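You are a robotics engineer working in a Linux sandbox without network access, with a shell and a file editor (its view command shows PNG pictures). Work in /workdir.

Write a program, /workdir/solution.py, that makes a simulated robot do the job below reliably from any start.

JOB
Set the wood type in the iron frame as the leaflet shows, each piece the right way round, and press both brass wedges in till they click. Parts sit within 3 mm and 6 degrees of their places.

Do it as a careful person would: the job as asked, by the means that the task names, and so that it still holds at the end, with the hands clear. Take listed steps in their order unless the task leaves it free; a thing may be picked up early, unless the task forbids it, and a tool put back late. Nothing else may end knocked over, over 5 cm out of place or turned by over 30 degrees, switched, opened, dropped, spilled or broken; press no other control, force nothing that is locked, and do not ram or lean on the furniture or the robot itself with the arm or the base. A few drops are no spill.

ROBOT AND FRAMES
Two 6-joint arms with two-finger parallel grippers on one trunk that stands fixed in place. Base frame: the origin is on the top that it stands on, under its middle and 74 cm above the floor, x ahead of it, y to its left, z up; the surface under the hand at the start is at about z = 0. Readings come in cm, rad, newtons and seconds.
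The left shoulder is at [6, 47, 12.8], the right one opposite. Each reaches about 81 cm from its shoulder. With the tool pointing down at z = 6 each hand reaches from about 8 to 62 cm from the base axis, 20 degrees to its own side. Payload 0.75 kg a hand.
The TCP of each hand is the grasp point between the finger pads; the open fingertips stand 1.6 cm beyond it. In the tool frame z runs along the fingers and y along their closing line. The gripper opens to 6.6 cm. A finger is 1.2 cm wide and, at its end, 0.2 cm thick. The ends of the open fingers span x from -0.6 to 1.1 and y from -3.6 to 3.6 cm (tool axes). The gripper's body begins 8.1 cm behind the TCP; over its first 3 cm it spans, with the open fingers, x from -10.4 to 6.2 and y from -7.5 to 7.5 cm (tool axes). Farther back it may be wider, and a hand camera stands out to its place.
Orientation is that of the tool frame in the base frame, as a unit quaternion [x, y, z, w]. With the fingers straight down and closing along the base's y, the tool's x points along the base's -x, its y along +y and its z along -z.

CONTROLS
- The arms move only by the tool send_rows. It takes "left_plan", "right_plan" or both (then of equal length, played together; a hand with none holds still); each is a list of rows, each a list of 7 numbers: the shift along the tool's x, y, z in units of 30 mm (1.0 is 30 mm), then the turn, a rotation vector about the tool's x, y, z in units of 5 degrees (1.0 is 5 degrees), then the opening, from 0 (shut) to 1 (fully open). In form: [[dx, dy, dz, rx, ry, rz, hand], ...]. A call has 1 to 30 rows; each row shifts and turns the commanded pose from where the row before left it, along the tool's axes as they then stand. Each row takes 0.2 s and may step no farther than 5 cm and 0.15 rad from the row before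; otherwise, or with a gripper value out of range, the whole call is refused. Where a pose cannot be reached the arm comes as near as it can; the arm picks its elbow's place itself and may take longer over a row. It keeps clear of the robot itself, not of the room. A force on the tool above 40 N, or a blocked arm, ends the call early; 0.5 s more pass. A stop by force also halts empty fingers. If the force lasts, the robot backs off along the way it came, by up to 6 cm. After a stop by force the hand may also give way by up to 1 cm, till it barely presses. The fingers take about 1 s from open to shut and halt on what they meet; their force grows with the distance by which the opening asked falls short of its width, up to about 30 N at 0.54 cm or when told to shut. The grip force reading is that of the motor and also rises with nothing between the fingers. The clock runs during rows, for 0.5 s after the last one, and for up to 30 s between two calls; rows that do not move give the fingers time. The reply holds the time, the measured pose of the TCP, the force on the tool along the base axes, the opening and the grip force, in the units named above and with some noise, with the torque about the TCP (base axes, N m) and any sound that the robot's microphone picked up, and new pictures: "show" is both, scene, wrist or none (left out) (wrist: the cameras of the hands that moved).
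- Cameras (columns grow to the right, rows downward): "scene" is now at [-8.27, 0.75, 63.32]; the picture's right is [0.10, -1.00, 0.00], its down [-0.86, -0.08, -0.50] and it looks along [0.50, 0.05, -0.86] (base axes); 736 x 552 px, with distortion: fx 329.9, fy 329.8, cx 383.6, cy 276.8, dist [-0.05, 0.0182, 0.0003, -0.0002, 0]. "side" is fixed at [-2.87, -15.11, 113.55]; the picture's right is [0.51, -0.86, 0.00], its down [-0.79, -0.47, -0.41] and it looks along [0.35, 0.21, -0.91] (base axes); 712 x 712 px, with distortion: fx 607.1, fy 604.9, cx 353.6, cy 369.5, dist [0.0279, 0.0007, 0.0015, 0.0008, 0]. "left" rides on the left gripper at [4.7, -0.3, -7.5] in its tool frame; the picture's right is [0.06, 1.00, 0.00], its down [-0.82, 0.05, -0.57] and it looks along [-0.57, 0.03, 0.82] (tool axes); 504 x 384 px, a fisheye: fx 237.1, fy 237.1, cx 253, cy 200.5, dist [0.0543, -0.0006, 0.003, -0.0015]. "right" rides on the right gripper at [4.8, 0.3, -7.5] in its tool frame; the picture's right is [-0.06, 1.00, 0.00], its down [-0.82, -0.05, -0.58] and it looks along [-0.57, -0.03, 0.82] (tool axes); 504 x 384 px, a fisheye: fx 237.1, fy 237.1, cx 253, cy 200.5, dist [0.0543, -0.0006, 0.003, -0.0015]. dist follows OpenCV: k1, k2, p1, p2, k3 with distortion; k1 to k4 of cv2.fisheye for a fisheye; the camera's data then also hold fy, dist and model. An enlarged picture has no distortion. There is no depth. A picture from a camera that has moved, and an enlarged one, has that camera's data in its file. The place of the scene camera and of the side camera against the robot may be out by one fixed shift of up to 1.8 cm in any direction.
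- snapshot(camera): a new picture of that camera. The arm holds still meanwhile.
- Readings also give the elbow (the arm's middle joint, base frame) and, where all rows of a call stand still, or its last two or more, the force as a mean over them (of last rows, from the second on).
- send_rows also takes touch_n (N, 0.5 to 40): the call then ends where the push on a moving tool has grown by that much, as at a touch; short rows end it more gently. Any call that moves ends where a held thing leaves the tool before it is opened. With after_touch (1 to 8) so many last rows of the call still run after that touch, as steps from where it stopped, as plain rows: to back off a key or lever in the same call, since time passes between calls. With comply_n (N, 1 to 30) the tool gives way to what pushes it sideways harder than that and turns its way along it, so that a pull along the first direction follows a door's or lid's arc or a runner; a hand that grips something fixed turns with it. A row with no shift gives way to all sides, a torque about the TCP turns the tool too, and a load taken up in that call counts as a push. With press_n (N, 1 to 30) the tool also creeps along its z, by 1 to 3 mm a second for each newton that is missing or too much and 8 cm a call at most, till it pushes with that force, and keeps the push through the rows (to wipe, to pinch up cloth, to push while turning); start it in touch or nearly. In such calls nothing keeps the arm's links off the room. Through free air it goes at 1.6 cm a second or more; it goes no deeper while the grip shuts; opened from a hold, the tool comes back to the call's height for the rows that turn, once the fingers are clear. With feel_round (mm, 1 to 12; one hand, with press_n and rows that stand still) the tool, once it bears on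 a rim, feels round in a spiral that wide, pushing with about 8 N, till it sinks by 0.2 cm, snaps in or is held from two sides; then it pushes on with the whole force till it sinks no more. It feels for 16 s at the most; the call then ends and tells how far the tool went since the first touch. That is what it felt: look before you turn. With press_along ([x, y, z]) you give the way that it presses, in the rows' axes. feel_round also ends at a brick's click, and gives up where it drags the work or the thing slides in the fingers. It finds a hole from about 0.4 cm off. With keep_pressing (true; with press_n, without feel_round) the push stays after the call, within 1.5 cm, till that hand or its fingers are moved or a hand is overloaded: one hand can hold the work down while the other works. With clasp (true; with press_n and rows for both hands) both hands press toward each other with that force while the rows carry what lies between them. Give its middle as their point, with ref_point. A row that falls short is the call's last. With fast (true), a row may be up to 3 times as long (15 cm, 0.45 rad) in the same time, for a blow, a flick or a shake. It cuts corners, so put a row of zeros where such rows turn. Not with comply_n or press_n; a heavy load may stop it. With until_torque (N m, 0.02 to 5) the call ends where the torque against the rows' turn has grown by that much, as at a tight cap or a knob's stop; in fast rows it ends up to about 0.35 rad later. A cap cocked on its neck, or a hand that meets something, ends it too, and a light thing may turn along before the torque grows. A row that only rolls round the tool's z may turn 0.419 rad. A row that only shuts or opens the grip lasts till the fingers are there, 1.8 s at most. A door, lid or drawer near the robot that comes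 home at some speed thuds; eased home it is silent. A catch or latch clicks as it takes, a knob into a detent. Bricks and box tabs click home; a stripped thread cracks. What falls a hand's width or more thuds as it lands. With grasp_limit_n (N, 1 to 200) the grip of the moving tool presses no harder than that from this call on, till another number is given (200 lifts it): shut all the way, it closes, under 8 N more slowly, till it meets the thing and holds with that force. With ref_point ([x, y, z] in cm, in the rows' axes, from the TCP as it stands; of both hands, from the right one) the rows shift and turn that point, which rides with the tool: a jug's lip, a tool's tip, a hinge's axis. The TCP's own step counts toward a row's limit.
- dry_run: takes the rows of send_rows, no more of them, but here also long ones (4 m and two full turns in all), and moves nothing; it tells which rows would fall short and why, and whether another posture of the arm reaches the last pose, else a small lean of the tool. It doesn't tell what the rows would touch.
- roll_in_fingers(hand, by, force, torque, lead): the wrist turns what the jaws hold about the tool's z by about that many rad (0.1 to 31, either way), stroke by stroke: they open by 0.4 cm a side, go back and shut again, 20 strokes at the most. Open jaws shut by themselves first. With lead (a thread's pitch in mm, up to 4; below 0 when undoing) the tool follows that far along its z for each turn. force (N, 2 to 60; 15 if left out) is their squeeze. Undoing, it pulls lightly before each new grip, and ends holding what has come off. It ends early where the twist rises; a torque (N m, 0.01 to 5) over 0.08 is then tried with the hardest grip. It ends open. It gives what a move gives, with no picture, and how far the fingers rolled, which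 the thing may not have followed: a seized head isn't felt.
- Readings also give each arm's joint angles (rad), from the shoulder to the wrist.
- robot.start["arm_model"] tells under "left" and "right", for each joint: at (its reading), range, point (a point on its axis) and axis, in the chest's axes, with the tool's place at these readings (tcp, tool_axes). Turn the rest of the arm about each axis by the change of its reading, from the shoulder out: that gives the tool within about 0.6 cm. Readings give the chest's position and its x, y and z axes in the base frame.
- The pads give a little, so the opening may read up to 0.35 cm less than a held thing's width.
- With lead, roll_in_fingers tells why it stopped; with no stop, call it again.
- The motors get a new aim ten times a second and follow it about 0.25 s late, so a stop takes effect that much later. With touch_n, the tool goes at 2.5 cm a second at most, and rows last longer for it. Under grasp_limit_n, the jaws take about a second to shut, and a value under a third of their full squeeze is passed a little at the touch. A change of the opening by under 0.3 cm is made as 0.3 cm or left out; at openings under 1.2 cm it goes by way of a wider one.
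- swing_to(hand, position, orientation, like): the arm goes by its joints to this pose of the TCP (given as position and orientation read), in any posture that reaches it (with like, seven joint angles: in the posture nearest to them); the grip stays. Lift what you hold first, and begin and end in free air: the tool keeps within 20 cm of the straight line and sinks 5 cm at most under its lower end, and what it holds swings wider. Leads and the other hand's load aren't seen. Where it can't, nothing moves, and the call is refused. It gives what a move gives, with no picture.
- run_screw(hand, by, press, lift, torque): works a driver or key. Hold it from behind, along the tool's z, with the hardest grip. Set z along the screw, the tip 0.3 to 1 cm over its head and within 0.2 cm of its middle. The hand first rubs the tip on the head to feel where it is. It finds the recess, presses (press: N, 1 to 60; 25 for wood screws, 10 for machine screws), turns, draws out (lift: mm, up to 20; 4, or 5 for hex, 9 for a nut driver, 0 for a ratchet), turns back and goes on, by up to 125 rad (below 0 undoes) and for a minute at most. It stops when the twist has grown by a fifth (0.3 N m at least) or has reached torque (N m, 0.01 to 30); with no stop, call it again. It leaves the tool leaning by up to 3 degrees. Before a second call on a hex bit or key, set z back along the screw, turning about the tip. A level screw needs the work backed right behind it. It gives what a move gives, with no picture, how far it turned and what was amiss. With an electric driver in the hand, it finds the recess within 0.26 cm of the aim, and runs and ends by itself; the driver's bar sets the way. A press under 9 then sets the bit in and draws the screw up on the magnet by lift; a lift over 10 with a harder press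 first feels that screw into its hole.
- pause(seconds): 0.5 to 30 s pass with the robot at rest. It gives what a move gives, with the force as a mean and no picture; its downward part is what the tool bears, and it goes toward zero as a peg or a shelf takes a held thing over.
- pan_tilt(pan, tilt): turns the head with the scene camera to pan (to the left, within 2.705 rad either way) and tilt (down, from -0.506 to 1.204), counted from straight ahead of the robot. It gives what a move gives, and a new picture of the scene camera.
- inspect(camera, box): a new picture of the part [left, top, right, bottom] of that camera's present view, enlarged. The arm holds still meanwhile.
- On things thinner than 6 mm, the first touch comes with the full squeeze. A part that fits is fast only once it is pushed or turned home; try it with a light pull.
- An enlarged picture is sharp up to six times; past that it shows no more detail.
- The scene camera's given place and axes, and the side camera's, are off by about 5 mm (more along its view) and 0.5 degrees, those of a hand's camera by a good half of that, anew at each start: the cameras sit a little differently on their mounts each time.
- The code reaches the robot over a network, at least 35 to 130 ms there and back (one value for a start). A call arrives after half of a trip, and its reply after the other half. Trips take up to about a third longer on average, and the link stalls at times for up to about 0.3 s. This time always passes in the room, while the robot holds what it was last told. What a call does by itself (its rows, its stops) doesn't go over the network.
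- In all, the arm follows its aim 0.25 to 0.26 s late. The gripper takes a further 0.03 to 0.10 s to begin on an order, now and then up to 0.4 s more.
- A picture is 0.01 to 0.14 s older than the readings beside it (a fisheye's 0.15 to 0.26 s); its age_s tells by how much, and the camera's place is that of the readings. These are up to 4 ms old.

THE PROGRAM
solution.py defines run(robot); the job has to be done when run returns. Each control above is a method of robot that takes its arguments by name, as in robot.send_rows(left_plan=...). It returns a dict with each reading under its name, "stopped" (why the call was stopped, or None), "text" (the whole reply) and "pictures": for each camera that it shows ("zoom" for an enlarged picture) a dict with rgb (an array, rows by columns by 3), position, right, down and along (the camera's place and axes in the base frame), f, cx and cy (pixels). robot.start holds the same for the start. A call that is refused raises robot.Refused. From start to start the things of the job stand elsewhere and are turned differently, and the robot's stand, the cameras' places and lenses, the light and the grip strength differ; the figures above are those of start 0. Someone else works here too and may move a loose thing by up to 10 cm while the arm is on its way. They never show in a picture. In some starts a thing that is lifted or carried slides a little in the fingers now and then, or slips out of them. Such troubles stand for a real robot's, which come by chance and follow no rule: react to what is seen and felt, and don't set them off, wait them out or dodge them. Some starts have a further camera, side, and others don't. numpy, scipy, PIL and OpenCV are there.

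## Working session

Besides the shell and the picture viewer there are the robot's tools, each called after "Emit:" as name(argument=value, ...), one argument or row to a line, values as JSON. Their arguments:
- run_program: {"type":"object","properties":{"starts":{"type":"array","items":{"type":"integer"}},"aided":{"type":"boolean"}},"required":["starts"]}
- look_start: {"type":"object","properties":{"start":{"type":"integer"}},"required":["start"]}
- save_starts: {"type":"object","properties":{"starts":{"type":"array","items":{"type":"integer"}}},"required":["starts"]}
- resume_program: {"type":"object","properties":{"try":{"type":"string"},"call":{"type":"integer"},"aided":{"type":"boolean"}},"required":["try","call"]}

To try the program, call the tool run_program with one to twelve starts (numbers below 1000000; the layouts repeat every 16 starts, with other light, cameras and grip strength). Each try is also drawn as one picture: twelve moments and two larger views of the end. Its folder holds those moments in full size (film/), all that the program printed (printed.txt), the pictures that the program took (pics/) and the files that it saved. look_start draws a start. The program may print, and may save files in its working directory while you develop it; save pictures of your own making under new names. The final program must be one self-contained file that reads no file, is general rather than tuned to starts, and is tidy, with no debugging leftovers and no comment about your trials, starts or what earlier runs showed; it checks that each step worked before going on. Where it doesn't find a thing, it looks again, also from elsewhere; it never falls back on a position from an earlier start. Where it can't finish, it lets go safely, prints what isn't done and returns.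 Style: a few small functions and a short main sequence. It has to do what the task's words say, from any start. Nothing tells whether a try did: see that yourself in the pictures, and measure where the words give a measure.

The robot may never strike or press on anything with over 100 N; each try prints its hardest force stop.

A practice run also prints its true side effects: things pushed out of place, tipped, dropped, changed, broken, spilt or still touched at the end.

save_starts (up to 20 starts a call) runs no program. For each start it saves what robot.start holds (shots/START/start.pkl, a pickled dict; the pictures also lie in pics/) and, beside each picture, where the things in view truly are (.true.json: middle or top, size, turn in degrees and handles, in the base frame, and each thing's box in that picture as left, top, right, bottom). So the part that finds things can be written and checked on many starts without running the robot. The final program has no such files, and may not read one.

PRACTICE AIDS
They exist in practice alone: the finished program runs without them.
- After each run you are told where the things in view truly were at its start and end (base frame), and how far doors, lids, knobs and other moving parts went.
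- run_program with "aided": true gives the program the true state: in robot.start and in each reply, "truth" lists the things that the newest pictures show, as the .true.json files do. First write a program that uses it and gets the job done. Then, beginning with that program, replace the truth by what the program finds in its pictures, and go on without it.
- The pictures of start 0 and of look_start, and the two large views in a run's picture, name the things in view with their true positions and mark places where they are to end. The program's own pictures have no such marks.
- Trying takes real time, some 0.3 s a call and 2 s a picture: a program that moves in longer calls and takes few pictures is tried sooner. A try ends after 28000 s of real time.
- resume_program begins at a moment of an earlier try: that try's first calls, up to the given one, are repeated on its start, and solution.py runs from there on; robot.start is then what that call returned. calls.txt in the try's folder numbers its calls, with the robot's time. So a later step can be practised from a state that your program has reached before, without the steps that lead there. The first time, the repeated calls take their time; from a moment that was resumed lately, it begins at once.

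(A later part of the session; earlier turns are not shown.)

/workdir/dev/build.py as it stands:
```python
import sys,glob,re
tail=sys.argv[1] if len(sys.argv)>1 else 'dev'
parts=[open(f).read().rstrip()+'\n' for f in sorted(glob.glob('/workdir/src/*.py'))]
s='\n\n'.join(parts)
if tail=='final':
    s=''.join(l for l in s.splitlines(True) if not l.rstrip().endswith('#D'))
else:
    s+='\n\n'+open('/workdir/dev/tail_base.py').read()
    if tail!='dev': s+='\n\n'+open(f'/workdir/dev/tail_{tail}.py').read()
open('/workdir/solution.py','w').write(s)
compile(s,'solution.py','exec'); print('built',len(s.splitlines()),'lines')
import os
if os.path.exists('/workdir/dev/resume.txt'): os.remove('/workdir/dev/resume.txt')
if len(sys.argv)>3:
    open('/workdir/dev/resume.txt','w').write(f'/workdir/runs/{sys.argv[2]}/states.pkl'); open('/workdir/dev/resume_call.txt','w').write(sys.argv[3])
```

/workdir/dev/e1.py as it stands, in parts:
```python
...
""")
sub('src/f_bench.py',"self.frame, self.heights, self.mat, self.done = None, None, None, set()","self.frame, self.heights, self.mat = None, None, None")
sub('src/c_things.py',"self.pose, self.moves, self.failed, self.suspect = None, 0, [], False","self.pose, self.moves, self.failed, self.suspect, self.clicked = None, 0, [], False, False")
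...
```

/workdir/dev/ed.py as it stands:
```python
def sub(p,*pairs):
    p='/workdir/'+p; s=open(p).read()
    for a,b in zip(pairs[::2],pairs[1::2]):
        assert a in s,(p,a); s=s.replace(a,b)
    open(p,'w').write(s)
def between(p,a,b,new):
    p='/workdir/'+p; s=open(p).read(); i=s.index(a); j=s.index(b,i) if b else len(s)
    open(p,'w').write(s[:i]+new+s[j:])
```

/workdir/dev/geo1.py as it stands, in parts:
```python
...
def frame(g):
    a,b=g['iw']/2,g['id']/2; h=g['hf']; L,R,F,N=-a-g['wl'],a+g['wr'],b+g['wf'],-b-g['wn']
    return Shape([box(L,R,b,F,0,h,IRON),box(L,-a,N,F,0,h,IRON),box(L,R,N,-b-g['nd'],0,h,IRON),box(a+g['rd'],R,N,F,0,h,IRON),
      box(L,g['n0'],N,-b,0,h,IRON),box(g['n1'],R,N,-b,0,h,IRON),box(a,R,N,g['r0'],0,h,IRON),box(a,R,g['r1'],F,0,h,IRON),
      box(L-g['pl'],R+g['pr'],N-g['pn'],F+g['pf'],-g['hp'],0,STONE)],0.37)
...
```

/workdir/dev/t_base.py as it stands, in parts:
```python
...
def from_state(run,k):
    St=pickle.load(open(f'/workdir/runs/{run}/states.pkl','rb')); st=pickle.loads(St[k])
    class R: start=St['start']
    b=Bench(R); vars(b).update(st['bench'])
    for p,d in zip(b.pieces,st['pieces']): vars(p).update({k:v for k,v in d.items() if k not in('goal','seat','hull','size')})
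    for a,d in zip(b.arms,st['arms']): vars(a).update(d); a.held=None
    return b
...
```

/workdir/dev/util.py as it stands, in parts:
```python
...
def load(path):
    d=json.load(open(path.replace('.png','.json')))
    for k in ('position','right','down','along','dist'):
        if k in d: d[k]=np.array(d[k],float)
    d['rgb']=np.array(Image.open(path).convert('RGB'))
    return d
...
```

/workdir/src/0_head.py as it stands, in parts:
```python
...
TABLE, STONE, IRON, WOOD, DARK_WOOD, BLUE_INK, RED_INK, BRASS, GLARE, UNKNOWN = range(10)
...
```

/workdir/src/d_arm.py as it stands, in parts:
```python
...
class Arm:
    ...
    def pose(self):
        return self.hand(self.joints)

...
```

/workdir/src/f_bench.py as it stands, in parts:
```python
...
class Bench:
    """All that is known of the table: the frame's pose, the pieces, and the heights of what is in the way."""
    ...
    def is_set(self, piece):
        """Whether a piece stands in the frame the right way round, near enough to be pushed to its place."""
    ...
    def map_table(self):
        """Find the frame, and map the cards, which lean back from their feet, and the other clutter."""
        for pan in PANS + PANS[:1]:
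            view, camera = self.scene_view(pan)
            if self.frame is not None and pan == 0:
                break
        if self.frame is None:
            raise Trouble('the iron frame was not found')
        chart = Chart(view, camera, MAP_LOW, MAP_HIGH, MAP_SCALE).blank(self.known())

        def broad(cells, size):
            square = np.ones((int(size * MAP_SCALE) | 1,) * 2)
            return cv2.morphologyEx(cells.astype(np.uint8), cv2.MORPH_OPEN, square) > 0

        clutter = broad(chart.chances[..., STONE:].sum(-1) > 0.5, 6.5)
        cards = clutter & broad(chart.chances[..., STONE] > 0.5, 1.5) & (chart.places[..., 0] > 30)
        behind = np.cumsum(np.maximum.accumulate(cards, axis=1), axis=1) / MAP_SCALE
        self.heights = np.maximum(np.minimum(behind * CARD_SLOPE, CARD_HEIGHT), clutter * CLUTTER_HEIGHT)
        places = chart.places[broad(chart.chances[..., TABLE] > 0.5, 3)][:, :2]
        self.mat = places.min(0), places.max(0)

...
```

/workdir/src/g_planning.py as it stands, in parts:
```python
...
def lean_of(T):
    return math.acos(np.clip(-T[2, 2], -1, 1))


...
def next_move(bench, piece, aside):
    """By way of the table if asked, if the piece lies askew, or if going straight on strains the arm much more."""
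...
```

```bash
cd /workdir/dev && export OMP_NUM_THREADS=1 && python - <<'EOF'
from ed import *
sub('src/f_bench.py',
"""        clutter = broad(chart.chances[..., STONE:].sum(-1) > 0.5, 6.5)
        cards = clutter & broad(chart.chances[..., STONE] > 0.5, 1.5) & (chart.places[..., 0] > 30)
""",
"""        x, y = chart.places[..., 0], chart.places[..., 1]
        beside_base = np.hypot(x - 6, np.abs(y) - 47) < 20
        clutter = broad(chart.chances[..., STONE:].sum(-1) > 0.5, 6.5) & ~beside_base
        cards = clutter & broad(chart.chances[..., STONE] > 0.5, 1.5) & (x > 30)
""")
EOF
cat > t_base2.py <<'EOF'
from t_base import *
for run in sorted(os.path.basename(r) for pat in sys.argv[1:] for r in glob.glob(f'/workdir/runs/{pat}*')):
    St=pickle.load(open(f'/workdir/runs/{run}/states.pkl','rb')); done=set()
    for k in sorted(k for k in St if k!='start'):
        b=from_state(run,k)
        p=next((p for p in b.pieces if not b.is_set(p)),None)
        if p is None or p.pose is None or p.name in done: continue
        done.add(p.name)
        if np.hypot(p.pose[0,3]-6,abs(p.pose[1,3])-47)>21: continue
        try: mv=next_move(b,p,False); out='%s lean %2.0f open %.1f cost %.2f %s'%(mv.arm.side,np.degrees(lean_of(p.pose@mv.grip)),mv.opening,mv.cost,'in' if mv.finish is insert else 'relay')
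        except Trouble as e: out='NONE'
        print(run,p.name,p.pose[:2,3],out,flush=True)
EOF
timeout 570 python t_base2.py 043 039
```

```text
039_start236 long wedge [ 25.24 -45.41] right lean  0 open 3.8 cost 1.20 relay
039_start237 S block [13.88 29.98] left lean  0 open 5.8 cost 0.05 in
039_start237 long wedge [ 11.85 -32.92] right lean  0 open 6.6 cost 1.19 relay
039_start238 heart block [13.95 35.63] left lean  0 open 3.8 cost 0.30 relay
039_start238 long wedge [ 17.93 -42.09] right lean 19 open 6.6 cost 2.53 relay
039_start239 T block [16.73 33.16] left lean 33 open 5.8 cost 1.93 in
039_start240 star block [15.25 28.55] left lean  0 open 5.8 cost 0.03 in
039_start240 A block [25.43 47.33] left lean  0 open 5.8 cost 0.15 in
039_start242 far stick [ 23.76 -38.16] right lean  0 open 3.7 cost 0.09 in
039_start242 heart block [14.68 28.65] left lean 33 open 5.8 cost 2.60 in
039_start243 star block [17.9  32.98] left lean  0 open 5.8 cost 0.01 in
039_start244 star block [19.61 38.93] left lean  0 open 5.8 cost 0.13 in
039_start245 long wedge [ 10.51 -29.93] right lean 50 open 6.6 cost 2.00 in
039_start247 near stick [ 14.5  -29.99] right lean 11 open 3.7 cost 0.78 in
039_start247 K block [19.46 32.28] left lean  0 open 5.8 cost 0.06 in
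043_start248 H block [11.4  33.39] left lean 33 open 5.8 cost 1.63 in
043_start248 long wedge [ 23.22 -39.46] right lean 50 open 6.6 cost 2.00 in
043_start249 N block [17.03 32.75] left lean 33 open 5.8 cost 2.38 in
043_start250 S block [23.71 37.15] left lean  0 open 5.8 cost 0.00 in
043_start250 A block [10.71 32.89] left lean  0 open 5.8 cost 0.15 in
043_start251 long wedge [ 24.94 -41.29] right lean  0 open 3.8 cost 1.18 relay
043_start252 heart block [24.37 37.77] left lean  0 open 5.8 cost 0.36 relay
043_start252 long wedge [ 23.97 -46.37] right lean  0 open 3.8 cost 1.19 relay
043_start253 S block [12.4 29. ] left lean  0 open 5.8 cost 0.05 in
043_start253 long wedge [  9.68 -33.88] right lean  0 open 6.6 cost 1.17 relay
043_start254 heart block [14.43 36.25] left lean  0 open 3.8 cost 0.07 relay
043_start254 long wedge [ 18.75 -40.95] right lean 19 open 6.6 cost 2.53 relay
043_start255 T block [16.37 33.22] left lean 33 open 5.8 cost 1.93 in
043_start258 far stick [ 23.67 -37.83] right lean  0 open 3.7 cost 0.09 in
043_start258 heart block [14.82 28.95] left lean 33 open 5.8 cost 2.57 in
043_start259 star block [18.74 34.64] left lean  0 open 5.8 cost 0.01 in
```

```bash
cd /workdir && python dev/build.py && cat dev/ex.sh
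```

```text
built 2086 lines
#!/bin/bash
# usage: ex.sh RUN [FROM TO]: moves, examinations, troubles
grep -e examined -e TROUBLE -e DROP -e "TRUE" -e MOVE /workdir/runs/$1/trace.txt | awk -v a=${2:-0} -v b=${3:-9999} '{n=substr($1,2)+0; if(n>=a&&n<=b)print}' | awk '/examined|DROP/{p=1} /TRUE/{if(!p)next; p=0} {print}' | sed -e 's/true-believed/d/' -e 's/ \+/ /g' -e 's/-0\. /0 /g' -e 's/0\. /0 /g' -e 's/diamond //' -e 's/border //' -e 's/; the commanded.*//'| cut -c1-135
```

Emit:
run_program(
  starts=[1004,270,286,302,269,285,268,264,266,261],
  aided=true,
)

```text
start 1004: the program ran to its end; ended at 1300 s after 635 calls; force stops 0; side effects: none; picture: runs/045_start1004/film.png
truly, at the start (base frame, cm): star type block middle [27.9, 49.1, 1.2], turned 172.0 degrees; letter s type block middle [42.8, 14.3, 1.2], turned 163.0 degrees; letter k type block middle [44.1, -1.0, 1.2], turned -146.0 degrees; letter n type block middle [15.2, 27.1, 1.2], turned -4.0 degrees; letter a type block middle [36.1, 19.9, 1.2], turned -88.0 degrees; letter h type block middle [40.4, 37.2, 1.2], turned -163.0 degrees; letter t type block middle [18.1, 10.6, 1.2], turned -86.0 degrees; heart type block middle [24.5, 39.3, 1.2], turned -11.0 degrees; diamond border strip middle [30.6, -36.1, 1.2], turned 171.0 degrees; spacing stick middle [21.8, -24.8, 0.7], turned 0.0 degrees; spacing stick middle [23.7, -29.5, 0.7], turned 179.0 degrees; long brass wedge middle [24.1, -44.9, 0.9], turned 93.0 degrees; short brass wedge middle [30.9, -44.1, 0.9], turned 30.0 degrees; type layout card middle [57.0, 26.0, 10.7], turned -99.0 degrees; leaflet middle [60.4, -20.0, 13.3], turned -87.0 degrees
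truly, at the end (base frame, cm): star type block middle [30.1, 9.5, 3.2], turned -90.0 degrees; letter s type block middle [30.1, 7.1, 3.2], turned -90.0 degrees; letter k type block middle [30.1, 4.5, 3.2], turned -90.0 degrees; letter n type block middle [30.1, 1.8, 3.2], turned -90.0 degrees; letter a type block middle [30.1, -1.1, 3.2], turned -90.0 degrees; letter h type block middle [30.1, -3.9, 3.2], turned 90.0 degrees; letter t type block middle [30.1, -6.4, 3.2], turned -90.0 degrees; heart type block middle [30.1, -8.7, 3.2], turned -90.0 degrees; diamond border strip middle [35.0, 0.0, 3.2], turned 90.0 degrees; spacing stick middle [26.9, 0.0, 2.7], turned 90.0 degrees; spacing stick middle [33.3, 0.0, 2.7], turned 90.0 degrees; long brass wedge middle [24.9, 0.0, 3.1], turned 90.0 degrees; short brass wedge middle [30.1, -10.8, 3.1], turned -91.0 degrees; type layout card middle [57.0, 26.0, 10.7], turned -99.0 degrees
The type is set, and both wedges have clicked.

start 270: the program ran to its end; ended at 1731 s after 755 calls; force stops 0; side effects: none; picture: runs/045_start270/film.png
truly, at the start (base frame, cm): star type block middle [31.7, 10.8, 1.2], turned -139.0 degrees; letter s type block middle [26.5, 19.4, 1.2], turned -134.0 degrees; letter k type block middle [15.6, 0.5, 1.2], turned 17.0 degrees; letter n type block middle [36.5, 21.1, 1.2], turned 164.0 degrees; letter a type block middle [32.6, 35.6, 1.2], turned 47.0 degrees; letter h type block middle [45.5, -0.5, 1.2], turned 149.0 degrees; letter t type block middle [19.7, 28.8, 1.2], turned 151.0 degrees; heart type block middle [15.6, 35.7, 1.2], turned -132.0 degrees; diamond border strip middle [13.3, -26.1, 1.2], turned 3.0 degrees; spacing stick middle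 [28.5, -34.0, 0.7], turned 2.0 degrees; spacing stick middle [38.4, -54.8, 0.7], turned 104.0 degrees; long brass wedge middle [19.3, -41.9, 0.9], turned 119.0 degrees; short brass wedge middle [29.7, -52.2, 0.9], turned 15.0 degrees; leaflet middle [56.6, -28.7, 13.3], turned -89.0 degrees; type layout card middle [60.5, 13.3, 10.7], turned -87.0 degrees
truly, at the end (base frame, cm): star type block middle [30.1, -0.5, 3.2], turned -90.0 degrees; letter s type block middle [30.1, -2.9, 3.2], turned -90.0 degrees; letter k type block middle [30.1, -5.5, 3.2], turned -90.0 degrees; letter n type block middle [30.1, -8.2, 3.2], turned -90.0 degrees; letter a type block middle [30.1, -11.1, 3.2], turned -90.0 degrees; letter h type block middle [30.1, -13.9, 3.2], turned 90.0 degrees; letter t type block middle [30.1, -16.4, 3.2], turned -90.0 degrees; heart type block middle [30.1, -18.7, 3.2], turned -90.0 degrees; diamond border strip middle [34.9, -10.0, 3.2], turned -90.0 degrees; spacing stick middle [27.0, -10.0, 2.7], turned -90.0 degrees; spacing stick middle [33.3, -10.0, 2.7], turned 90.0 degrees; long brass wedge middle [24.9, -10.0, 3.1], turned 90.0 degrees; short brass wedge middle [30.1, -20.9, 3.1], turned -90.0 degrees; leaflet middle [56.6, -28.7, 13.3], turned -89.0 degrees
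Looking again, because the right arm was stopped: stopped in row 9 (right hand): the held thing left the tool; the commanded pose is now the measured one.
Looking again, because the right arm was stopped: stopped in row 5 (right hand): the held thing left the tool; the commanded pose is now the measured one.
The type is set, and both wedges have clicked.

start 286: the program ran to its end; ended at 1238 s after 554 calls; force stops 0; side effects: none; picture: runs/045_start286/film.png
truly, at the start (base frame, cm): star type block middle [31.7, 10.8, 1.2], turned -139.0 degrees; letter s type block middle [26.5, 19.4, 1.2], turned -134.0 degrees; letter k type block middle [15.6, 0.5, 1.2], turned 17.0 degrees; letter n type block middle [36.5, 21.1, 1.2], turned 164.0 degrees; letter a type block middle [32.6, 35.6, 1.2], turned 47.0 degrees; letter h type block middle [45.5, -0.5, 1.2], turned 149.0 degrees; letter t type block middle [19.7, 28.8, 1.2], turned 151.0 degrees; heart type block middle [15.6, 35.7, 1.2], turned -132.0 degrees; diamond border strip middle [13.3, -26.1, 1.2], turned 3.0 degrees; spacing stick middle [28.5, -34.0, 0.7], turned 2.0 degrees; spacing stick middle [38.4, -54.8, 0.7], turned 104.0 degrees; long brass wedge middle [19.3, -41.9, 0.9], turned 119.0 degrees; short brass wedge middle [29.7, -52.2, 0.9], turned 15.0 degrees; leaflet middle [56.6, -28.7, 13.3], turned -89.0 degrees; type layout card middle [60.5, 13.3, 10.7], turned -87.0 degrees
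truly, at the end (base frame, cm): star type block middle [30.0, -0.5, 3.2], turned -90.0 degrees; letter s type block middle [30.0, -2.9, 3.2], turned -90.0 degrees; letter k type block middle [30.0, -5.5, 3.2], turned -90.0 degrees; letter n type block middle [30.1, -8.2, 3.2], turned -90.0 degrees; letter a type block middle [30.1, -11.1, 3.2], turned -90.0 degrees; letter h type block middle [30.1, -13.9, 3.2], turned 90.0 degrees; letter t type block middle [30.1, -16.4, 3.2], turned -90.0 degrees; heart type block middle [30.1, -18.7, 3.2], turned -90.0 degrees; diamond border strip middle [34.9, -10.0, 3.2], turned -90.0 degrees; spacing stick middle [26.9, -10.0, 2.7], turned 90.0 degrees; spacing stick middle [33.3, -10.0, 2.7], turned 90.0 degrees; long brass wedge middle [24.9, -10.0, 3.1], turned 90.0 degrees; short brass wedge middle [30.1, -20.9, 3.1], turned -90.0 degrees; leaflet middle [56.6, -28.7, 13.3], turned -89.0 degrees
The type is set, and both wedges have clicked.

start 302: the program ran to its end; ended at 1358 s after 614 calls; force stops 0; side effects: none; picture: runs/045_start302/film.png
truly, at the start (base frame, cm): star type block middle [31.7, 10.8, 1.2], turned -139.0 degrees; letter s type block middle [26.5, 19.4, 1.2], turned -134.0 degrees; letter k type block middle [15.6, 0.5, 1.2], turned 17.0 degrees; letter n type block middle [36.5, 21.1, 1.2], turned 164.0 degrees; letter a type block middle [32.6, 35.6, 1.2], turned 47.0 degrees; letter h type block middle [45.5, -0.5, 1.2], turned 149.0 degrees; letter t type block middle [19.7, 28.8, 1.2], turned 151.0 degrees; heart type block middle [15.6, 35.7, 1.2], turned -132.0 degrees; diamond border strip middle [13.3, -26.1, 1.2], turned 3.0 degrees; spacing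 stick middle [28.5, -34.0, 0.7], turned 2.0 degrees; spacing stick middle [38.4, -54.8, 0.7], turned 104.0 degrees; long brass wedge middle [19.3, -41.9, 0.9], turned 119.0 degrees; short brass wedge middle [29.7, -52.2, 0.9], turned 15.0 degrees; leaflet middle [56.6, -28.7, 13.3], turned -89.0 degrees; type layout card middle [60.5, 13.3, 10.7], turned -87.0 degrees
truly, at the end (base frame, cm): star type block middle [30.1, -0.5, 3.2], turned -90.0 degrees; letter s type block middle [30.1, -2.9, 3.2], turned -90.0 degrees; letter k type block middle [30.1, -5.5, 3.2], turned -90.0 degrees; letter n type block middle [30.1, -8.2, 3.2], turned -90.0 degrees; letter a type block middle [30.1, -11.1, 3.2], turned -90.0 degrees; letter h type block middle [30.1, -13.9, 3.2], turned 90.0 degrees; letter t type block middle [30.1, -16.4, 3.2], turned -90.0 degrees; heart type block middle [30.1, -18.7, 3.2], turned -90.0 degrees; diamond border strip middle [34.9, -10.0, 3.2], turned -90.0 degrees; spacing stick middle [27.0, -10.0, 2.7], turned 90.0 degrees; spacing stick middle [33.3, -10.0, 2.7], turned 90.0 degrees; long brass wedge middle [24.9, -10.0, 3.1], turned 90.0 degrees; short brass wedge middle [30.1, -20.9, 3.1], turned -90.0 degrees; leaflet middle [56.6, -28.7, 13.3], turned -89.0 degrees
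Looking again, because the diamond strip is not where it was.
The type is set, and both wedges have clicked.

start 269: the program ran to its end; ended at 1162 s after 564 calls; force stops 0; side effects: none; picture: runs/045_start269/film.png
truly, at the start (base frame, cm): star type block middle [18.0, 12.2, 1.2], turned 102.0 degrees; letter s type block middle [13.2, 30.3, 1.2], turned 135.0 degrees; letter k type block middle [43.8, -11.0, 1.2], turned -11.0 degrees; letter n type block middle [33.7, 18.9, 1.2], turned -18.0 degrees; letter a type block middle [40.2, 48.0, 1.2], turned 140.0 degrees; letter h type block middle [16.8, -9.2, 1.2], turned 154.0 degrees; letter t type block middle [23.3, 23.3, 1.2], turned 147.0 degrees; heart type block middle [43.4, -1.0, 1.2], turned 10.0 degrees; diamond border strip middle [34.8, -20.5, 1.2], turned 4.0 degrees; spacing stick middle [28.2, -27.4, 0.7], turned -14.0 degrees; spacing stick middle [35.2, -41.8, 0.7], turned -15.0 degrees; long brass wedge middle [10.9, -32.6, 0.9], turned -18.0 degrees; short brass wedge middle [31.4, -34.9, 0.9], turned 106.0 degrees; leaflet middle [58.3, -19.8, 13.3], turned -89.0 degrees; type layout card middle [57.5, 26.1, 10.7], turned -85.0 degrees
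truly, at the end (base frame, cm): star type block middle [30.0, 9.5, 3.2], turned -90.0 degrees; letter s type block middle [30.0, 7.1, 3.2], turned 90.0 degrees; letter k type block middle [30.0, 4.5, 3.2], turned -90.0 degrees; letter n type block middle [30.1, 1.8, 3.2], turned -90.0 degrees; letter a type block middle [30.1, -1.1, 3.2], turned -90.0 degrees; letter h type block middle [30.1, -3.9, 3.2], turned 90.0 degrees; letter t type block middle [30.1, -6.4, 3.2], turned -90.0 degrees; heart type block middle [30.1, -8.7, 3.2], turned -90.0 degrees; diamond border strip middle [34.9, 0.0, 3.2], turned 90.0 degrees; spacing stick middle [26.9, 0.0, 2.7], turned 90.0 degrees; spacing stick middle [33.2, 0.0, 2.7], turned -90.0 degrees; long brass wedge middle [24.9, 0.0, 3.1], turned 90.0 degrees; short brass wedge middle [30.1, -10.9, 3.1], turned -89.0 degrees; type layout card middle [57.5, 26.1, 10.7], turned -85.0 degrees
Looking again, because the diamond strip was not seen in its place.
The type is set, and both wedges have clicked.

start 285: the program ran to its end; ended at 1120 s after 522 calls; force stops 0; side effects: none; picture: runs/045_start285/film.png
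truly, at the start (base frame, cm): star type block middle [18.0, 12.2, 1.2], turned 102.0 degrees; letter s type block middle [13.2, 30.3, 1.2], turned 135.0 degrees; letter k type block middle [43.8, -11.0, 1.2], turned -11.0 degrees; letter n type block middle [33.7, 18.9, 1.2], turned -18.0 degrees; letter a type block middle [40.2, 48.0, 1.2], turned 140.0 degrees; letter h type block middle [16.8, -9.2, 1.2], turned 154.0 degrees; letter t type block middle [23.3, 23.3, 1.2], turned 147.0 degrees; heart type block middle [43.4, -1.0, 1.2], turned 10.0 degrees; diamond border strip middle [34.8, -20.5, 1.2], turned 4.0 degrees; spacing stick middle [28.2, -27.4, 0.7], turned -14.0 degrees; spacing stick middle [35.2, -41.8, 0.7], turned -15.0 degrees; long brass wedge middle [10.9, -32.6, 0.9], turned -18.0 degrees; short brass wedge middle [31.4, -34.9, 0.9], turned 106.0 degrees; type layout card middle [57.5, 26.1, 10.7], turned -85.0 degrees; leaflet middle [58.3, -19.8, 13.3], turned -89.0 degrees
truly, at the end (base frame, cm): star type block middle [30.1, 9.5, 3.2], turned -90.0 degrees; letter s type block middle [30.1, 7.1, 3.2], turned 90.0 degrees; letter k type block middle [30.1, 4.5, 3.2], turned -90.0 degrees; letter n type block middle [30.1, 1.8, 3.2], turned -90.0 degrees; letter a type block middle [30.1, -1.1, 3.2], turned -90.0 degrees; letter h type block middle [30.1, -3.9, 3.2], turned 90.0 degrees; letter t type block middle [30.1, -6.4, 3.2], turned -90.0 degrees; heart type block middle [30.1, -8.7, 3.2], turned -90.0 degrees; diamond border strip middle [35.0, 0.0, 3.2], turned -90.0 degrees; spacing stick middle [27.0, -0.1, 2.7], turned 90.0 degrees; spacing stick middle [33.3, 0.0, 2.7], turned -90.0 degrees; long brass wedge middle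 [24.9, 0.0, 3.1], turned 90.0 degrees; short brass wedge middle [30.1, -10.9, 3.1], turned -90.0 degrees
The type is set, and both wedges have clicked.

start 268: the program ran to its end; ended at 1309 s after 609 calls; force stops 0; side effects: none; picture: runs/045_start268/film.png
truly, at the start (base frame, cm): star type block middle [27.9, 49.1, 1.2], turned 172.0 degrees; letter s type block middle [42.8, 14.3, 1.2], turned 163.0 degrees; letter k type block middle [44.1, -1.0, 1.2], turned -146.0 degrees; letter n type block middle [15.2, 27.1, 1.2], turned -4.0 degrees; letter a type block middle [36.1, 19.9, 1.2], turned -88.0 degrees; letter h type block middle [40.4, 37.2, 1.2], turned -163.0 degrees; letter t type block middle [18.1, 10.6, 1.2], turned -86.0 degrees; heart type block middle [24.5, 39.3, 1.2], turned -11.0 degrees; diamond border strip middle [30.6, -36.1, 1.2], turned 171.0 degrees; spacing stick middle [21.8, -24.8, 0.7], turned 0.0 degrees; spacing stick middle [23.7, -29.5, 0.7], turned 179.0 degrees; long brass wedge middle [24.1, -44.9, 0.9], turned 93.0 degrees; short brass wedge middle [30.9, -44.1, 0.9], turned 30.0 degrees; leaflet middle [60.4, -20.0, 13.3], turned -87.0 degrees; type layout card middle [57.0, 26.0, 10.7], turned -99.0 degrees
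truly, at the end (base frame, cm): star type block middle [30.1, 9.5, 3.2], turned -90.0 degrees; letter s type block middle [30.1, 7.1, 3.2], turned -90.0 degrees; letter k type block middle [30.1, 4.5, 3.2], turned -90.0 degrees; letter n type block middle [30.1, 1.8, 3.2], turned -90.0 degrees; letter a type block middle [30.1, -1.1, 3.2], turned -90.0 degrees; letter h type block middle [30.1, -3.9, 3.2], turned 90.0 degrees; letter t type block middle [30.1, -6.4, 3.2], turned -90.0 degrees; heart type block middle [30.1, -8.7, 3.2], turned -90.0 degrees; diamond border strip middle [35.0, 0.0, 3.2], turned 90.0 degrees; spacing stick middle [27.0, 0.0, 2.7], turned 90.0 degrees; spacing stick middle [33.3, 0.0, 2.7], turned 90.0 degrees; long brass wedge middle [24.9, 0.0, 3.1], turned 90.0 degrees; short brass wedge middle [30.1, -10.9, 3.1], turned -90.0 degrees; type layout card middle [57.0, 26.0, 10.7], turned -99.0 degrees
Looking again, because the heart block is not where it was.
The type is set, and both wedges have clicked.

start 264: the program ran to its end; ended at 1111 s after 514 calls; force stops 0; side effects: none; picture: runs/045_start264/film.png
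truly, at the start (base frame, cm): star type block middle [14.6, -9.7, 1.2], turned -105.0 degrees; letter s type block middle [22.2, 30.8, 1.2], turned -51.0 degrees; letter k type block middle [23.2, 24.3, 1.2], turned -2.0 degrees; letter n type block middle [36.6, 44.0, 1.2], turned 98.0 degrees; letter a type block middle [28.8, 21.1, 1.2], turned -176.0 degrees; letter h type block middle [11.0, 32.9, 1.2], turned 69.0 degrees; letter t type block middle [51.5, 28.4, 1.2], turned 115.0 degrees; heart type block middle [43.5, 13.6, 1.2], turned 31.0 degrees; diamond border strip middle [18.8, -25.1, 1.2], turned -62.0 degrees; spacing stick middle [37.4, -28.1, 0.7], turned -162.0 degrees; spacing stick middle [35.1, -51.3, 0.7], turned -118.0 degrees; long brass wedge middle [22.4, -39.9, 0.9], turned 44.0 degrees; short brass wedge middle [44.6, -42.7, 0.9], turned -78.0 degrees; type layout card middle [64.6, 20.4, 10.7], turned -88.0 degrees; leaflet middle [65.1, -24.9, 13.3], turned -93.0 degrees
truly, at the end (base frame, cm): star type block middle [35.2, 4.5, 3.2], turned -90.0 degrees; letter s type block middle [35.1, 2.1, 3.2], turned 90.0 degrees; letter k type block middle [35.1, -0.5, 3.2], turned -90.0 degrees; letter n type block middle [35.1, -3.2, 3.2], turned 90.0 degrees; letter a type block middle [35.1, -6.1, 3.2], turned -90.0 degrees; letter h type block middle [35.1, -8.9, 3.2], turned -90.0 degrees; letter t type block middle [35.1, -11.4, 3.2], turned -90.0 degrees; heart type block middle [35.1, -13.7, 3.2], turned -90.0 degrees; diamond border strip middle [39.9, -5.0, 3.2], turned -90.0 degrees; spacing stick middle [38.3, -5.0, 2.7], turned -90.0 degrees; spacing stick middle [32.0, -5.0, 2.7], turned -90.0 degrees; long brass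 wedge middle [29.9, -5.0, 3.1], turned 90.0 degrees; short brass wedge middle [35.1, -15.9, 3.1], turned -90.0 degrees
The type is set, and both wedges have clicked.

start 266: the program ran to its end; ended at 1109 s after 511 calls; force stops 0; side effects: none; picture: runs/045_start266/film.png
truly, at the start (base frame, cm): star type block middle [40.7, 50.3, 1.2], turned -178.0 degrees; letter s type block middle [25.0, 36.6, 1.2], turned -72.0 degrees; letter k type block middle [46.2, 25.1, 1.2], turned -132.0 degrees; letter n type block middle [30.8, 55.0, 1.2], turned -113.0 degrees; letter a type block middle [12.0, 32.2, 1.2], turned 89.0 degrees; letter h type block middle [14.0, 8.0, 1.2], turned 54.0 degrees; letter t type block middle [27.4, 28.4, 1.2], turned -122.0 degrees; heart type block middle [41.6, 36.5, 1.2], turned 33.0 degrees; diamond border strip middle [27.5, -13.1, 1.2], turned -6.0 degrees; spacing stick middle [38.9, -21.6, 0.7], turned 172.0 degrees; spacing stick middle [26.3, -30.3, 0.7], turned 11.0 degrees; long brass wedge middle [28.2, -38.9, 0.9], turned -132.0 degrees; short brass wedge middle [46.4, -38.0, 0.9], turned 108.0 degrees; ink pad middle [61.5, -51.0, 0.8], turned -82.0 degrees; type layout card middle [65.6, 30.0, 10.7], turned -93.0 degrees; leaflet middle [64.1, -14.2, 13.3], turned -93.0 degrees
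truly, at the end (base frame, cm): star type block middle [35.1, 14.5, 3.2], turned -90.0 degrees; letter s type block middle [35.1, 12.1, 3.2], turned -90.0 degrees; letter k type block middle [35.1, 9.5, 3.2], turned -90.0 degrees; letter n type block middle [35.1, 6.8, 3.2], turned 90.0 degrees; letter a type block middle [35.1, 3.9, 3.2], turned -90.0 degrees; letter h type block middle [35.1, 1.1, 3.2], turned 90.0 degrees; letter t type block middle [35.1, -1.4, 3.2], turned -90.0 degrees; heart type block middle [35.1, -3.7, 3.2], turned -91.0 degrees; diamond border strip middle [39.9, 5.0, 3.2], turned -90.0 degrees; spacing stick middle [38.3, 5.0, 2.7], turned 90.0 degrees; spacing stick middle [32.0, 5.0, 2.7], turned -90.0 degrees; long brass wedge middle [29.9, 5.0, 3.1], turned 90.0 degrees; short brass wedge middle [35.1, -5.8, 3.1], turned -89.0 degrees
The type is set, and both wedges have clicked.

start 261: the program ran to its end; ended at 1034 s after 473 calls; force stops 0; side effects: none; picture: runs/045_start261/film.png
truly, at the start (base frame, cm): star type block middle [30.4, 51.4, 1.2], turned 11.0 degrees; letter s type block middle [42.5, 21.4, 1.2], turned 95.0 degrees; letter k type block middle [11.1, -4.9, 1.2], turned 170.0 degrees; letter n type block middle [46.9, 47.4, 1.2], turned 147.0 degrees; letter a type block middle [35.9, 46.1, 1.2], turned -174.0 degrees; letter h type block middle [24.7, 28.0, 1.2], turned 139.0 degrees; letter t type block middle [29.9, 35.7, 1.2], turned 12.0 degrees; heart type block middle [11.5, 12.6, 1.2], turned 73.0 degrees; diamond border strip middle [32.2, -18.4, 1.2], turned 174.0 degrees; spacing stick middle [21.5, -24.0, 0.7], turned 174.0 degrees; spacing stick middle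 [26.9, -36.1, 0.7], turned 2.0 degrees; long brass wedge middle [10.2, -30.6, 0.9], turned 83.0 degrees; short brass wedge middle [42.0, -49.1, 0.9], turned 38.0 degrees; leaflet middle [58.7, -19.4, 13.3], turned -85.0 degrees; type layout card middle [58.1, 22.6, 10.7], turned -84.0 degrees
truly, at the end (base frame, cm): star type block middle [30.1, 9.5, 3.2], turned -90.0 degrees; letter s type block middle [30.1, 7.1, 3.2], turned 90.0 degrees; letter k type block middle [30.1, 4.5, 3.2], turned -90.0 degrees; letter n type block middle [30.1, 1.8, 3.2], turned 90.0 degrees; letter a type block middle [30.1, -1.1, 3.2], turned -90.0 degrees; letter h type block middle [30.1, -3.9, 3.2], turned 90.0 degrees; letter t type block middle [30.1, -6.4, 3.2], turned -90.0 degrees; heart type block middle [30.1, -8.7, 3.2], turned -90.0 degrees; diamond border strip middle [35.0, 0.0, 3.2], turned 90.0 degrees; spacing stick middle [26.9, 0.0, 2.7], turned -90.0 degrees; spacing stick middle [33.3, -0.1, 2.7], turned -90.0 degrees; long brass wedge middle [24.9, 0.0, 3.1], turned 90.0 degrees; short brass wedge middle [30.1, -10.9, 3.1], turned -90.0 degrees
The type is set, and both wedges have clicked.
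```

```bash
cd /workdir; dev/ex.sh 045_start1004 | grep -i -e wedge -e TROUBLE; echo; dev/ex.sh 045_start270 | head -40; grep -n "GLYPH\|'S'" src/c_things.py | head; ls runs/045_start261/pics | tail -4
```

```text
[481 932] MOVE long wedge right [ 14. -12. 0.9] 1.22 3.80 0.00 0.00
[505 996] MOVE long wedge right final 1.98 6.60 50.00 40.00
[553 1096] MOVE short wedge right [ 14. -12. 0.9] 1.18 5.00 0.00 0.00
[576 1164] MOVE short wedge right final 1.97 5.00 50.00 40.00

[67 165] MOVE strip right final 0.07 2.85 0.00 0.00
[99 218] MOVE far stick right final 0.07 3.70 0.00 0.00
[140 303] MOVE near stick right final 0.05 3.70 0.00 0.00
[149 321] TROUBLE the right arm was stopped: stopped in row 9 (right hand): the held thing left the tool
[188 388] examined near stick 3 0.74[0 1. 0 1.04] 0.74[0 1. 0 1.04] 0.55[0 0 1. 0.7] 0.55[ 0 0 1. 0.7] 0.54[ 0 0 1. 0.69]
[188 388] TRUE spacing stick [28.5, -34.8, 1.1] -3.00 tilt 90 d [0.36 0.84 0.07]
[188 388] MOVE near stick right [28. 0 16.] 4.70 3.00 38.00 56.14
[238 554] examined near stick 3 0.87[0 0 1. 0.7] 0.85[0 0 1. 0.7] 0.85[0 0 1. 0.7] 0.74[0 1. 0 1.05] 0.74[0 1. 0 1.05]
[238 554] TRUE spacing stick [14.7, 11.6, 0.7] -180.00 tilt 180 d [0.42 0.71 0 ]
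[238 554] MOVE near stick left final 1.09 3.70 22.00 22.00
[267 612] MOVE star block left final 0.10 5.80 0.00 0.00
[289 650] MOVE S block left final 0.56 5.80 11.00 11.00
[316 704] MOVE K block right final 0.08 5.80 0.00 0.00
[346 762] MOVE N block left final 1.12 5.80 22.00 22.00
[373 821] MOVE A block left final 1.64 5.80 33.00 33.00
[403 883] MOVE H block left final 1.95 5.80 33.00 33.00
[435 950] MOVE T block left final 2.86 5.80 33.00 33.00
[473 1016] MOVE heart block left [19. 12. 1.15] 0.16 3.82 0.00 0.00
[488 1056] MOVE heart block right final 0.81 5.80 11.00 11.00
[540 1165] MOVE long wedge right [ 14. -12. 0.9] 2.53 6.60 19.00 19.00
[561 1217] MOVE long wedge right final 2.01 6.60 50.00 40.00
[574 1260] TROUBLE the right arm was stopped: stopped in row 5 (right hand): the held thing left the tool
[624 1382] examined long wedge 3 0.75[0 -1. 0 0.9] 0.75[0 1. 0 0.91] 0.62[0 1. 0 0.9] 0.60[0 0 1. 1.1] 0.60[0 0 1. 1.09]
[624 1382] TRUE long brass wedge [10.6, -14.3, 0.9] -95.00 tilt 90 d [ 0.45 0.65 -0.01]
[624 1382] MOVE long wedge right [ 14. -12. 0.9] 2.22 3.80 0.00 0.00
[651 1454] examined long wedge 3 0.75[0 -1. 0 0.91] 0.75[ 0 1. 0 0.91] 0.63[0 0.88 0.48 0.88] 0.62[0 0.88 0.48 0.88] 0.62[0 1. 0 0.9]
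[651 1454] TRUE long brass wedge [14.7, -12.3, 0.9] 130.00 tilt 90 d [ 0.38 0.66 -0.02]
[651 1454] MOVE long wedge right final 2.51 6.60 50.00 40.00
[690 1557] MOVE short wedge right [ 14. -12. 0.9] 1.18 5.00 0.00 0.00
[712 1624] MOVE short wedge right final 1.98 5.00 50.00 40.00
37:        'S': bow + [mirrored(part, -1, -1) for part in bow],
96:                            symmetric=name in ('S', 'N', 'H'), short_by=(0, -0.42, 0.4)))
522_scene.json
522_scene.png
523_zoom.json
523_zoom.png
```

```bash
cd /workdir && cat dev/build.py; sed -n 1,200p dev/tail_base.py | tail -50; cat dev/tail_p10.py; grep -n "pan_tilt" runs/044_start1004/calls.txt | tail -22 | cut -c1-100; wc -l runs/044_start1004/calls.txt
```

```text
import sys,glob,re
tail=sys.argv[1] if len(sys.argv)>1 else 'dev'
parts=[open(f).read().rstrip()+'\n' for f in sorted(glob.glob('/workdir/src/*.py'))]
s='\n\n'.join(parts)
if tail=='final':
    s=''.join(l for l in s.splitlines(True) if not l.rstrip().endswith('#D'))
else:
    s+='\n\n'+open('/workdir/dev/tail_base.py').read()
    if tail!='dev': s+='\n\n'+open(f'/workdir/dev/tail_{tail}.py').read()
open('/workdir/solution.py','w').write(s)
compile(s,'solution.py','exec'); print('built',len(s.splitlines()),'lines')
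import os
if os.path.exists('/workdir/dev/resume.txt'): os.remove('/workdir/dev/resume.txt')
if len(sys.argv)>3:
    open('/workdir/dev/resume.txt','w').write(f'/workdir/runs/{sys.argv[2]}/states.pkl'); open('/workdir/dev/resume_call.txt','w').write(sys.argv[3])
        d['pictures']={c:{k:v for k,v in p.items() if k!='rgb'} for c,p in r.get('pictures',{}).items()}
        s.log.append((name,kw,d)); _state['t']=r.get('t',_state['t']); _state['n']=len(s.log)-1
        if r.get('truth'): _state['truth']=r['truth']
        for k in r:
            if 'sound' in k and r[k]: trace('SOUND',r[k])
    def __getattr__(s,name):
        def f(**kw):
            r=getattr(s.r,name)(**kw); s.add(name,kw,r); return r
        return f
def truth(bench,arm,piece):
    if 'truth' not in arm.robot.start: return
    r={'truth':_state['truth']}; key=piece.name.replace(' block',' type').replace('far ','').replace('near ','').replace('diamond ','').replace(' wedge',' brass').lower()
    at=(arm.pose@arm.hold if arm.held is piece else piece.pose)[:3,3]
    ts=sorted((t for t in r['truth'] if (' '+key) in ' '+t['name']),key=lambda t:np.linalg.norm(t['centre']-at))
    if ts: trace('   TRUE',ts[0]['name'],ts[0]['centre'],ts[0]['yaw'],'tilt',ts[0]['tilt'],'true-believed',bench.frame[:3,:3].T@(ts[0]['centre']-at))
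import os
RESUME='/workdir/dev/resume.txt'
_resume=pickle.load(open(open(RESUME).read().strip(),'rb')) if os.path.exists(RESUME) else None
_saved={}
def save_state(bench):
    names=[p.name for p in bench.pieces]
    st=dict(bench={k:v for k,v in vars(bench).items() if k not in('robot','pieces','arms')},
        pieces=[{k:v for k,v in vars(p).items() if k not in('shape','cover','in_hand','failed')} for p in bench.pieces],
        arms=[{k:(v.name if k=='held' and v else v) for k,v in vars(a).items() if k!='robot'} for a in bench.arms],
        start={k:v for k,v in bench.robot.start.items() if k!='truth'})
    st['start']['pictures']={c:dict(p,rgb=np.zeros_like(p['rgb'][:,:,:3]) if 0 else p['rgb']) for c,p in st['start']['pictures'].items() if c in('left','right')}
    _saved[_state['n']+_offset]=pickle.dumps({k:v for k,v in st.items() if k!='start'}); _saved['start']=st['start']
_offset=0
if _resume:
    _n=int(open('/workdir/dev/resume_call.txt').read()); _offset=_n
    _st=pickle.loads(_resume[_n]); _init=Bench.__init__; _ready=get_ready
    def _restore(s,robot):
        now=robot.start; robot.start=_resume['start']; _init(s,robot); vars(s).update(_st['bench'])
        for p,d in zip(s.pieces,_st['pieces']): vars(p).update({k:v for k,v in d.items() if k not in('goal','seat','hull','size')})
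        for a,d in zip(s.arms,_st['arms']):
            vars(a).update(d); a.held=next((p for p in s.pieces if p.name==d['held']),None)
        if 'truth' in now: robot.start=dict(robot.start,truth=now['truth'])
    Bench.__init__=_restore
    def get_ready(bench):
        global get_ready
        get_ready=_ready
_main=globals().get('run')
_keep={}
def keep(name,*a): _keep.setdefault(name,[]).append((_state['n'],)+a)
def run(robot):
    L=Log(robot); t0=time.process_time()
    try: _main(L)
    except Exception: traceback.print_exc(file=__import__('sys').stdout)
    finally:
        pickle.dump(_saved,open('states.pkl','wb')); pickle.dump(L.log,open('log.pkl','wb')); pickle.dump(_keep,open("keep.pkl","wb")); trace('cpu',time.process_time()-t0)
BASE_MARGIN=-1
9:9 19.5 s pan_tilt
394:394 791.8 s pan_tilt
396:396 796.7 s pan_tilt
493:493 1006.6 s pan_tilt
505:505 1041.5 s pan_tilt
507:507 1047.3 s pan_tilt
533:533 1100.1 s pan_tilt
538:538 1115.2 s pan_tilt
540:540 1121.1 s pan_tilt
566:566 1173.9 s pan_tilt
568:568 1198.1 s pan_tilt
570:570 1203.5 s pan_tilt
592:592 1252.3 s pan_tilt
594:594 1274.8 s pan_tilt
596:596 1280.1 s pan_tilt
624:624 1334.6 s pan_tilt
631:631 1366.9 s pan_tilt
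633:633 1372.2 s pan_tilt
654:654 1420.4 s pan_tilt
656:656 1443.0 s pan_tilt
658:658 1448.3 s pan_tilt
681:681 1498.0 s pan_tilt
682 runs/044_start1004/calls.txt
```

```bash
cd /workdir && sed -n 1,30p dev/tail_base.py | cut -c1-200; sed -n 528,536p runs/044_start1004/calls.txt; cat > dev/tail_p11.py <<'EOF'
_map=Bench.map_table
def _map2(s):
    _map(s)
    for p in s.pieces[:-2]: p.pose=s.frame@p.goal
Bench.map_table=_map2
_run0=run
class _Fresh:
    def __init__(s,r):
        s.r=r; s.Refused=r.Refused
        s.start=r.send_rows(left_plan=[[0]*6+[1]]*3,right_plan=[[0]*6+[1]]*3,show='both')
    def __getattr__(s,n): return getattr(s.r,n)
def run(robot): _run0(_Fresh(robot))
EOF
python dev/build.py p11
```

```text
import pickle, traceback, time
_state={'t':0,'n':0,'truth':None}
def _fmt(a):
    if isinstance(a,np.ndarray): return np.array2string(a,precision=2,suppress_small=True,max_line_width=200,separator=' ').replace('\n','')
    if isinstance(a,(float,np.floating)): return '%.2f'%a
    return str(a)
_out=open('trace.txt','w')
def trace(*a): print('[%d %.0f]'%(_state['n'],_state['t']),*map(_fmt,a),file=_out,flush=True)
class Log:
    def __init__(s,robot):
        s.r=robot; s.log=[]; s.start=robot.start; s.Refused=robot.Refused; s.add('start',{},robot.start)
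    def add(s,name,kw,r):
        d={k:v for k,v in r.items() if k!='pictures'}
        d['pictures']={c:{k:v for k,v in p.items() if k!='rgb'} for c,p in r.get('pictures',{}).items()}
        s.log.append((name,kw,d)); _state['t']=r.get('t',_state['t']); _state['n']=len(s.log)-1
        if r.get('truth'): _state['truth']=r['truth']
        for k in r:
            if 'sound' in k and r[k]: trace('SOUND',r[k])
    def __getattr__(s,name):
        def f(**kw):
            r=getattr(s.r,name)(**kw); s.add(name,kw,r); return r
        return f
def truth(bench,arm,piece):
    if 'truth' not in arm.robot.start: return
    r={'truth':_state['truth']}; key=piece.name.replace(' block',' type').replace('far ','').replace('near ','').replace('diamond ','').replace(' wedge',' brass').lower()
    at=(arm.pose@arm.hold if arm.held is piece else piece.pose)[:3,3]
    ts=sorted((t for t in r['truth'] if (' '+key) in ' '+t['name']),key=lambda t:np.linalg.norm(t['centre']-at))
    if ts: trace('   TRUE',ts[0]['name'],ts[0]['centre'],ts[0]['yaw'],'tilt',ts[0]['tilt'],'true-believed',bench.frame[:3,:3].T@(ts[0]['centre']-at))
import os
RESUME='/workdir/dev/resume.txt'
528 1085.5 s send_rows
529 1086.7 s send_rows
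530 1088.7 s send_rows
531 1095.2 s send_rows
532 1099.0 s send_rows
533 1100.1 s pan_tilt
534 1100.4 s inspect
535 1108.8 s send_rows
536 1109.6 s swing_to
built 2100 lines
```

Emit:
resume_program(
  try="044_start1004",
  call=533,
  aided=true,
)

```text
start 1004: the program ran to its end; ended at 1719 s after 232 calls; force stops 0; side effects: none; picture: runs/046_start1004/film.png
truly, at the start (base frame, cm): star type block middle [27.9, 49.1, 1.2], turned 172.0 degrees; letter s type block middle [42.8, 14.3, 1.2], turned 163.0 degrees; letter k type block middle [44.1, -1.0, 1.2], turned -146.0 degrees; letter n type block middle [15.2, 27.1, 1.2], turned -4.0 degrees; letter a type block middle [36.1, 19.9, 1.2], turned -88.0 degrees; letter h type block middle [40.4, 37.2, 1.2], turned -163.0 degrees; letter t type block middle [18.1, 10.6, 1.2], turned -86.0 degrees; heart type block middle [24.5, 39.3, 1.2], turned -11.0 degrees; diamond border strip middle [30.6, -36.1, 1.2], turned 171.0 degrees; spacing stick middle [21.8, -24.8, 0.7], turned 0.0 degrees; spacing stick middle [23.7, -29.5, 0.7], turned 179.0 degrees; long brass wedge middle [24.1, -44.9, 0.9], turned 93.0 degrees; short brass wedge middle [30.9, -44.1, 0.9], turned 30.0 degrees; type layout card middle [57.0, 26.0, 10.7], turned -99.0 degrees; leaflet middle [60.4, -20.0, 13.3], turned -87.0 degrees
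truly, at the end (base frame, cm): star type block middle [30.2, 9.5, 3.2], turned -90.0 degrees; letter s type block middle [30.2, 7.1, 3.2], turned -90.0 degrees; letter k type block middle [30.2, 4.5, 3.2], turned -90.0 degrees; letter n type block middle [30.2, 1.8, 3.2], turned -90.0 degrees; letter a type block middle [30.1, -1.1, 3.2], turned -90.0 degrees; letter h type block middle [30.1, -3.9, 3.2], turned 90.0 degrees; letter t type block middle [30.1, -6.4, 3.2], turned -90.0 degrees; heart type block middle [30.1, -8.7, 3.2], turned -90.0 degrees; diamond border strip middle [35.0, 0.0, 3.2], turned -90.0 degrees; spacing stick middle [27.0, 0.0, 2.7], turned 90.0 degrees; spacing stick middle [33.3, 0.0, 2.7], turned 90.0 degrees; long brass wedge middle [18.6, -52.7, 0.9], turned 109.0 degrees; short brass wedge middle [30.9, -44.1, 0.9], turned 30.0 degrees; type layout card middle [57.0, 26.0, 10.7], turned -99.0 degrees
Looking again, because the right arm was stopped: out of reach.
Looking again, because the right arm was stopped: out of reach.
Looking again, because no hand can get at the long wedge.
Looking again, because no hand can get at the long wedge.
Looking again, because no hand can get at the long wedge.
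Looking again, because no hand can get at the long wedge.
Not done: the long wedge is not in its place.
Not done: the short wedge is not in its place.
```

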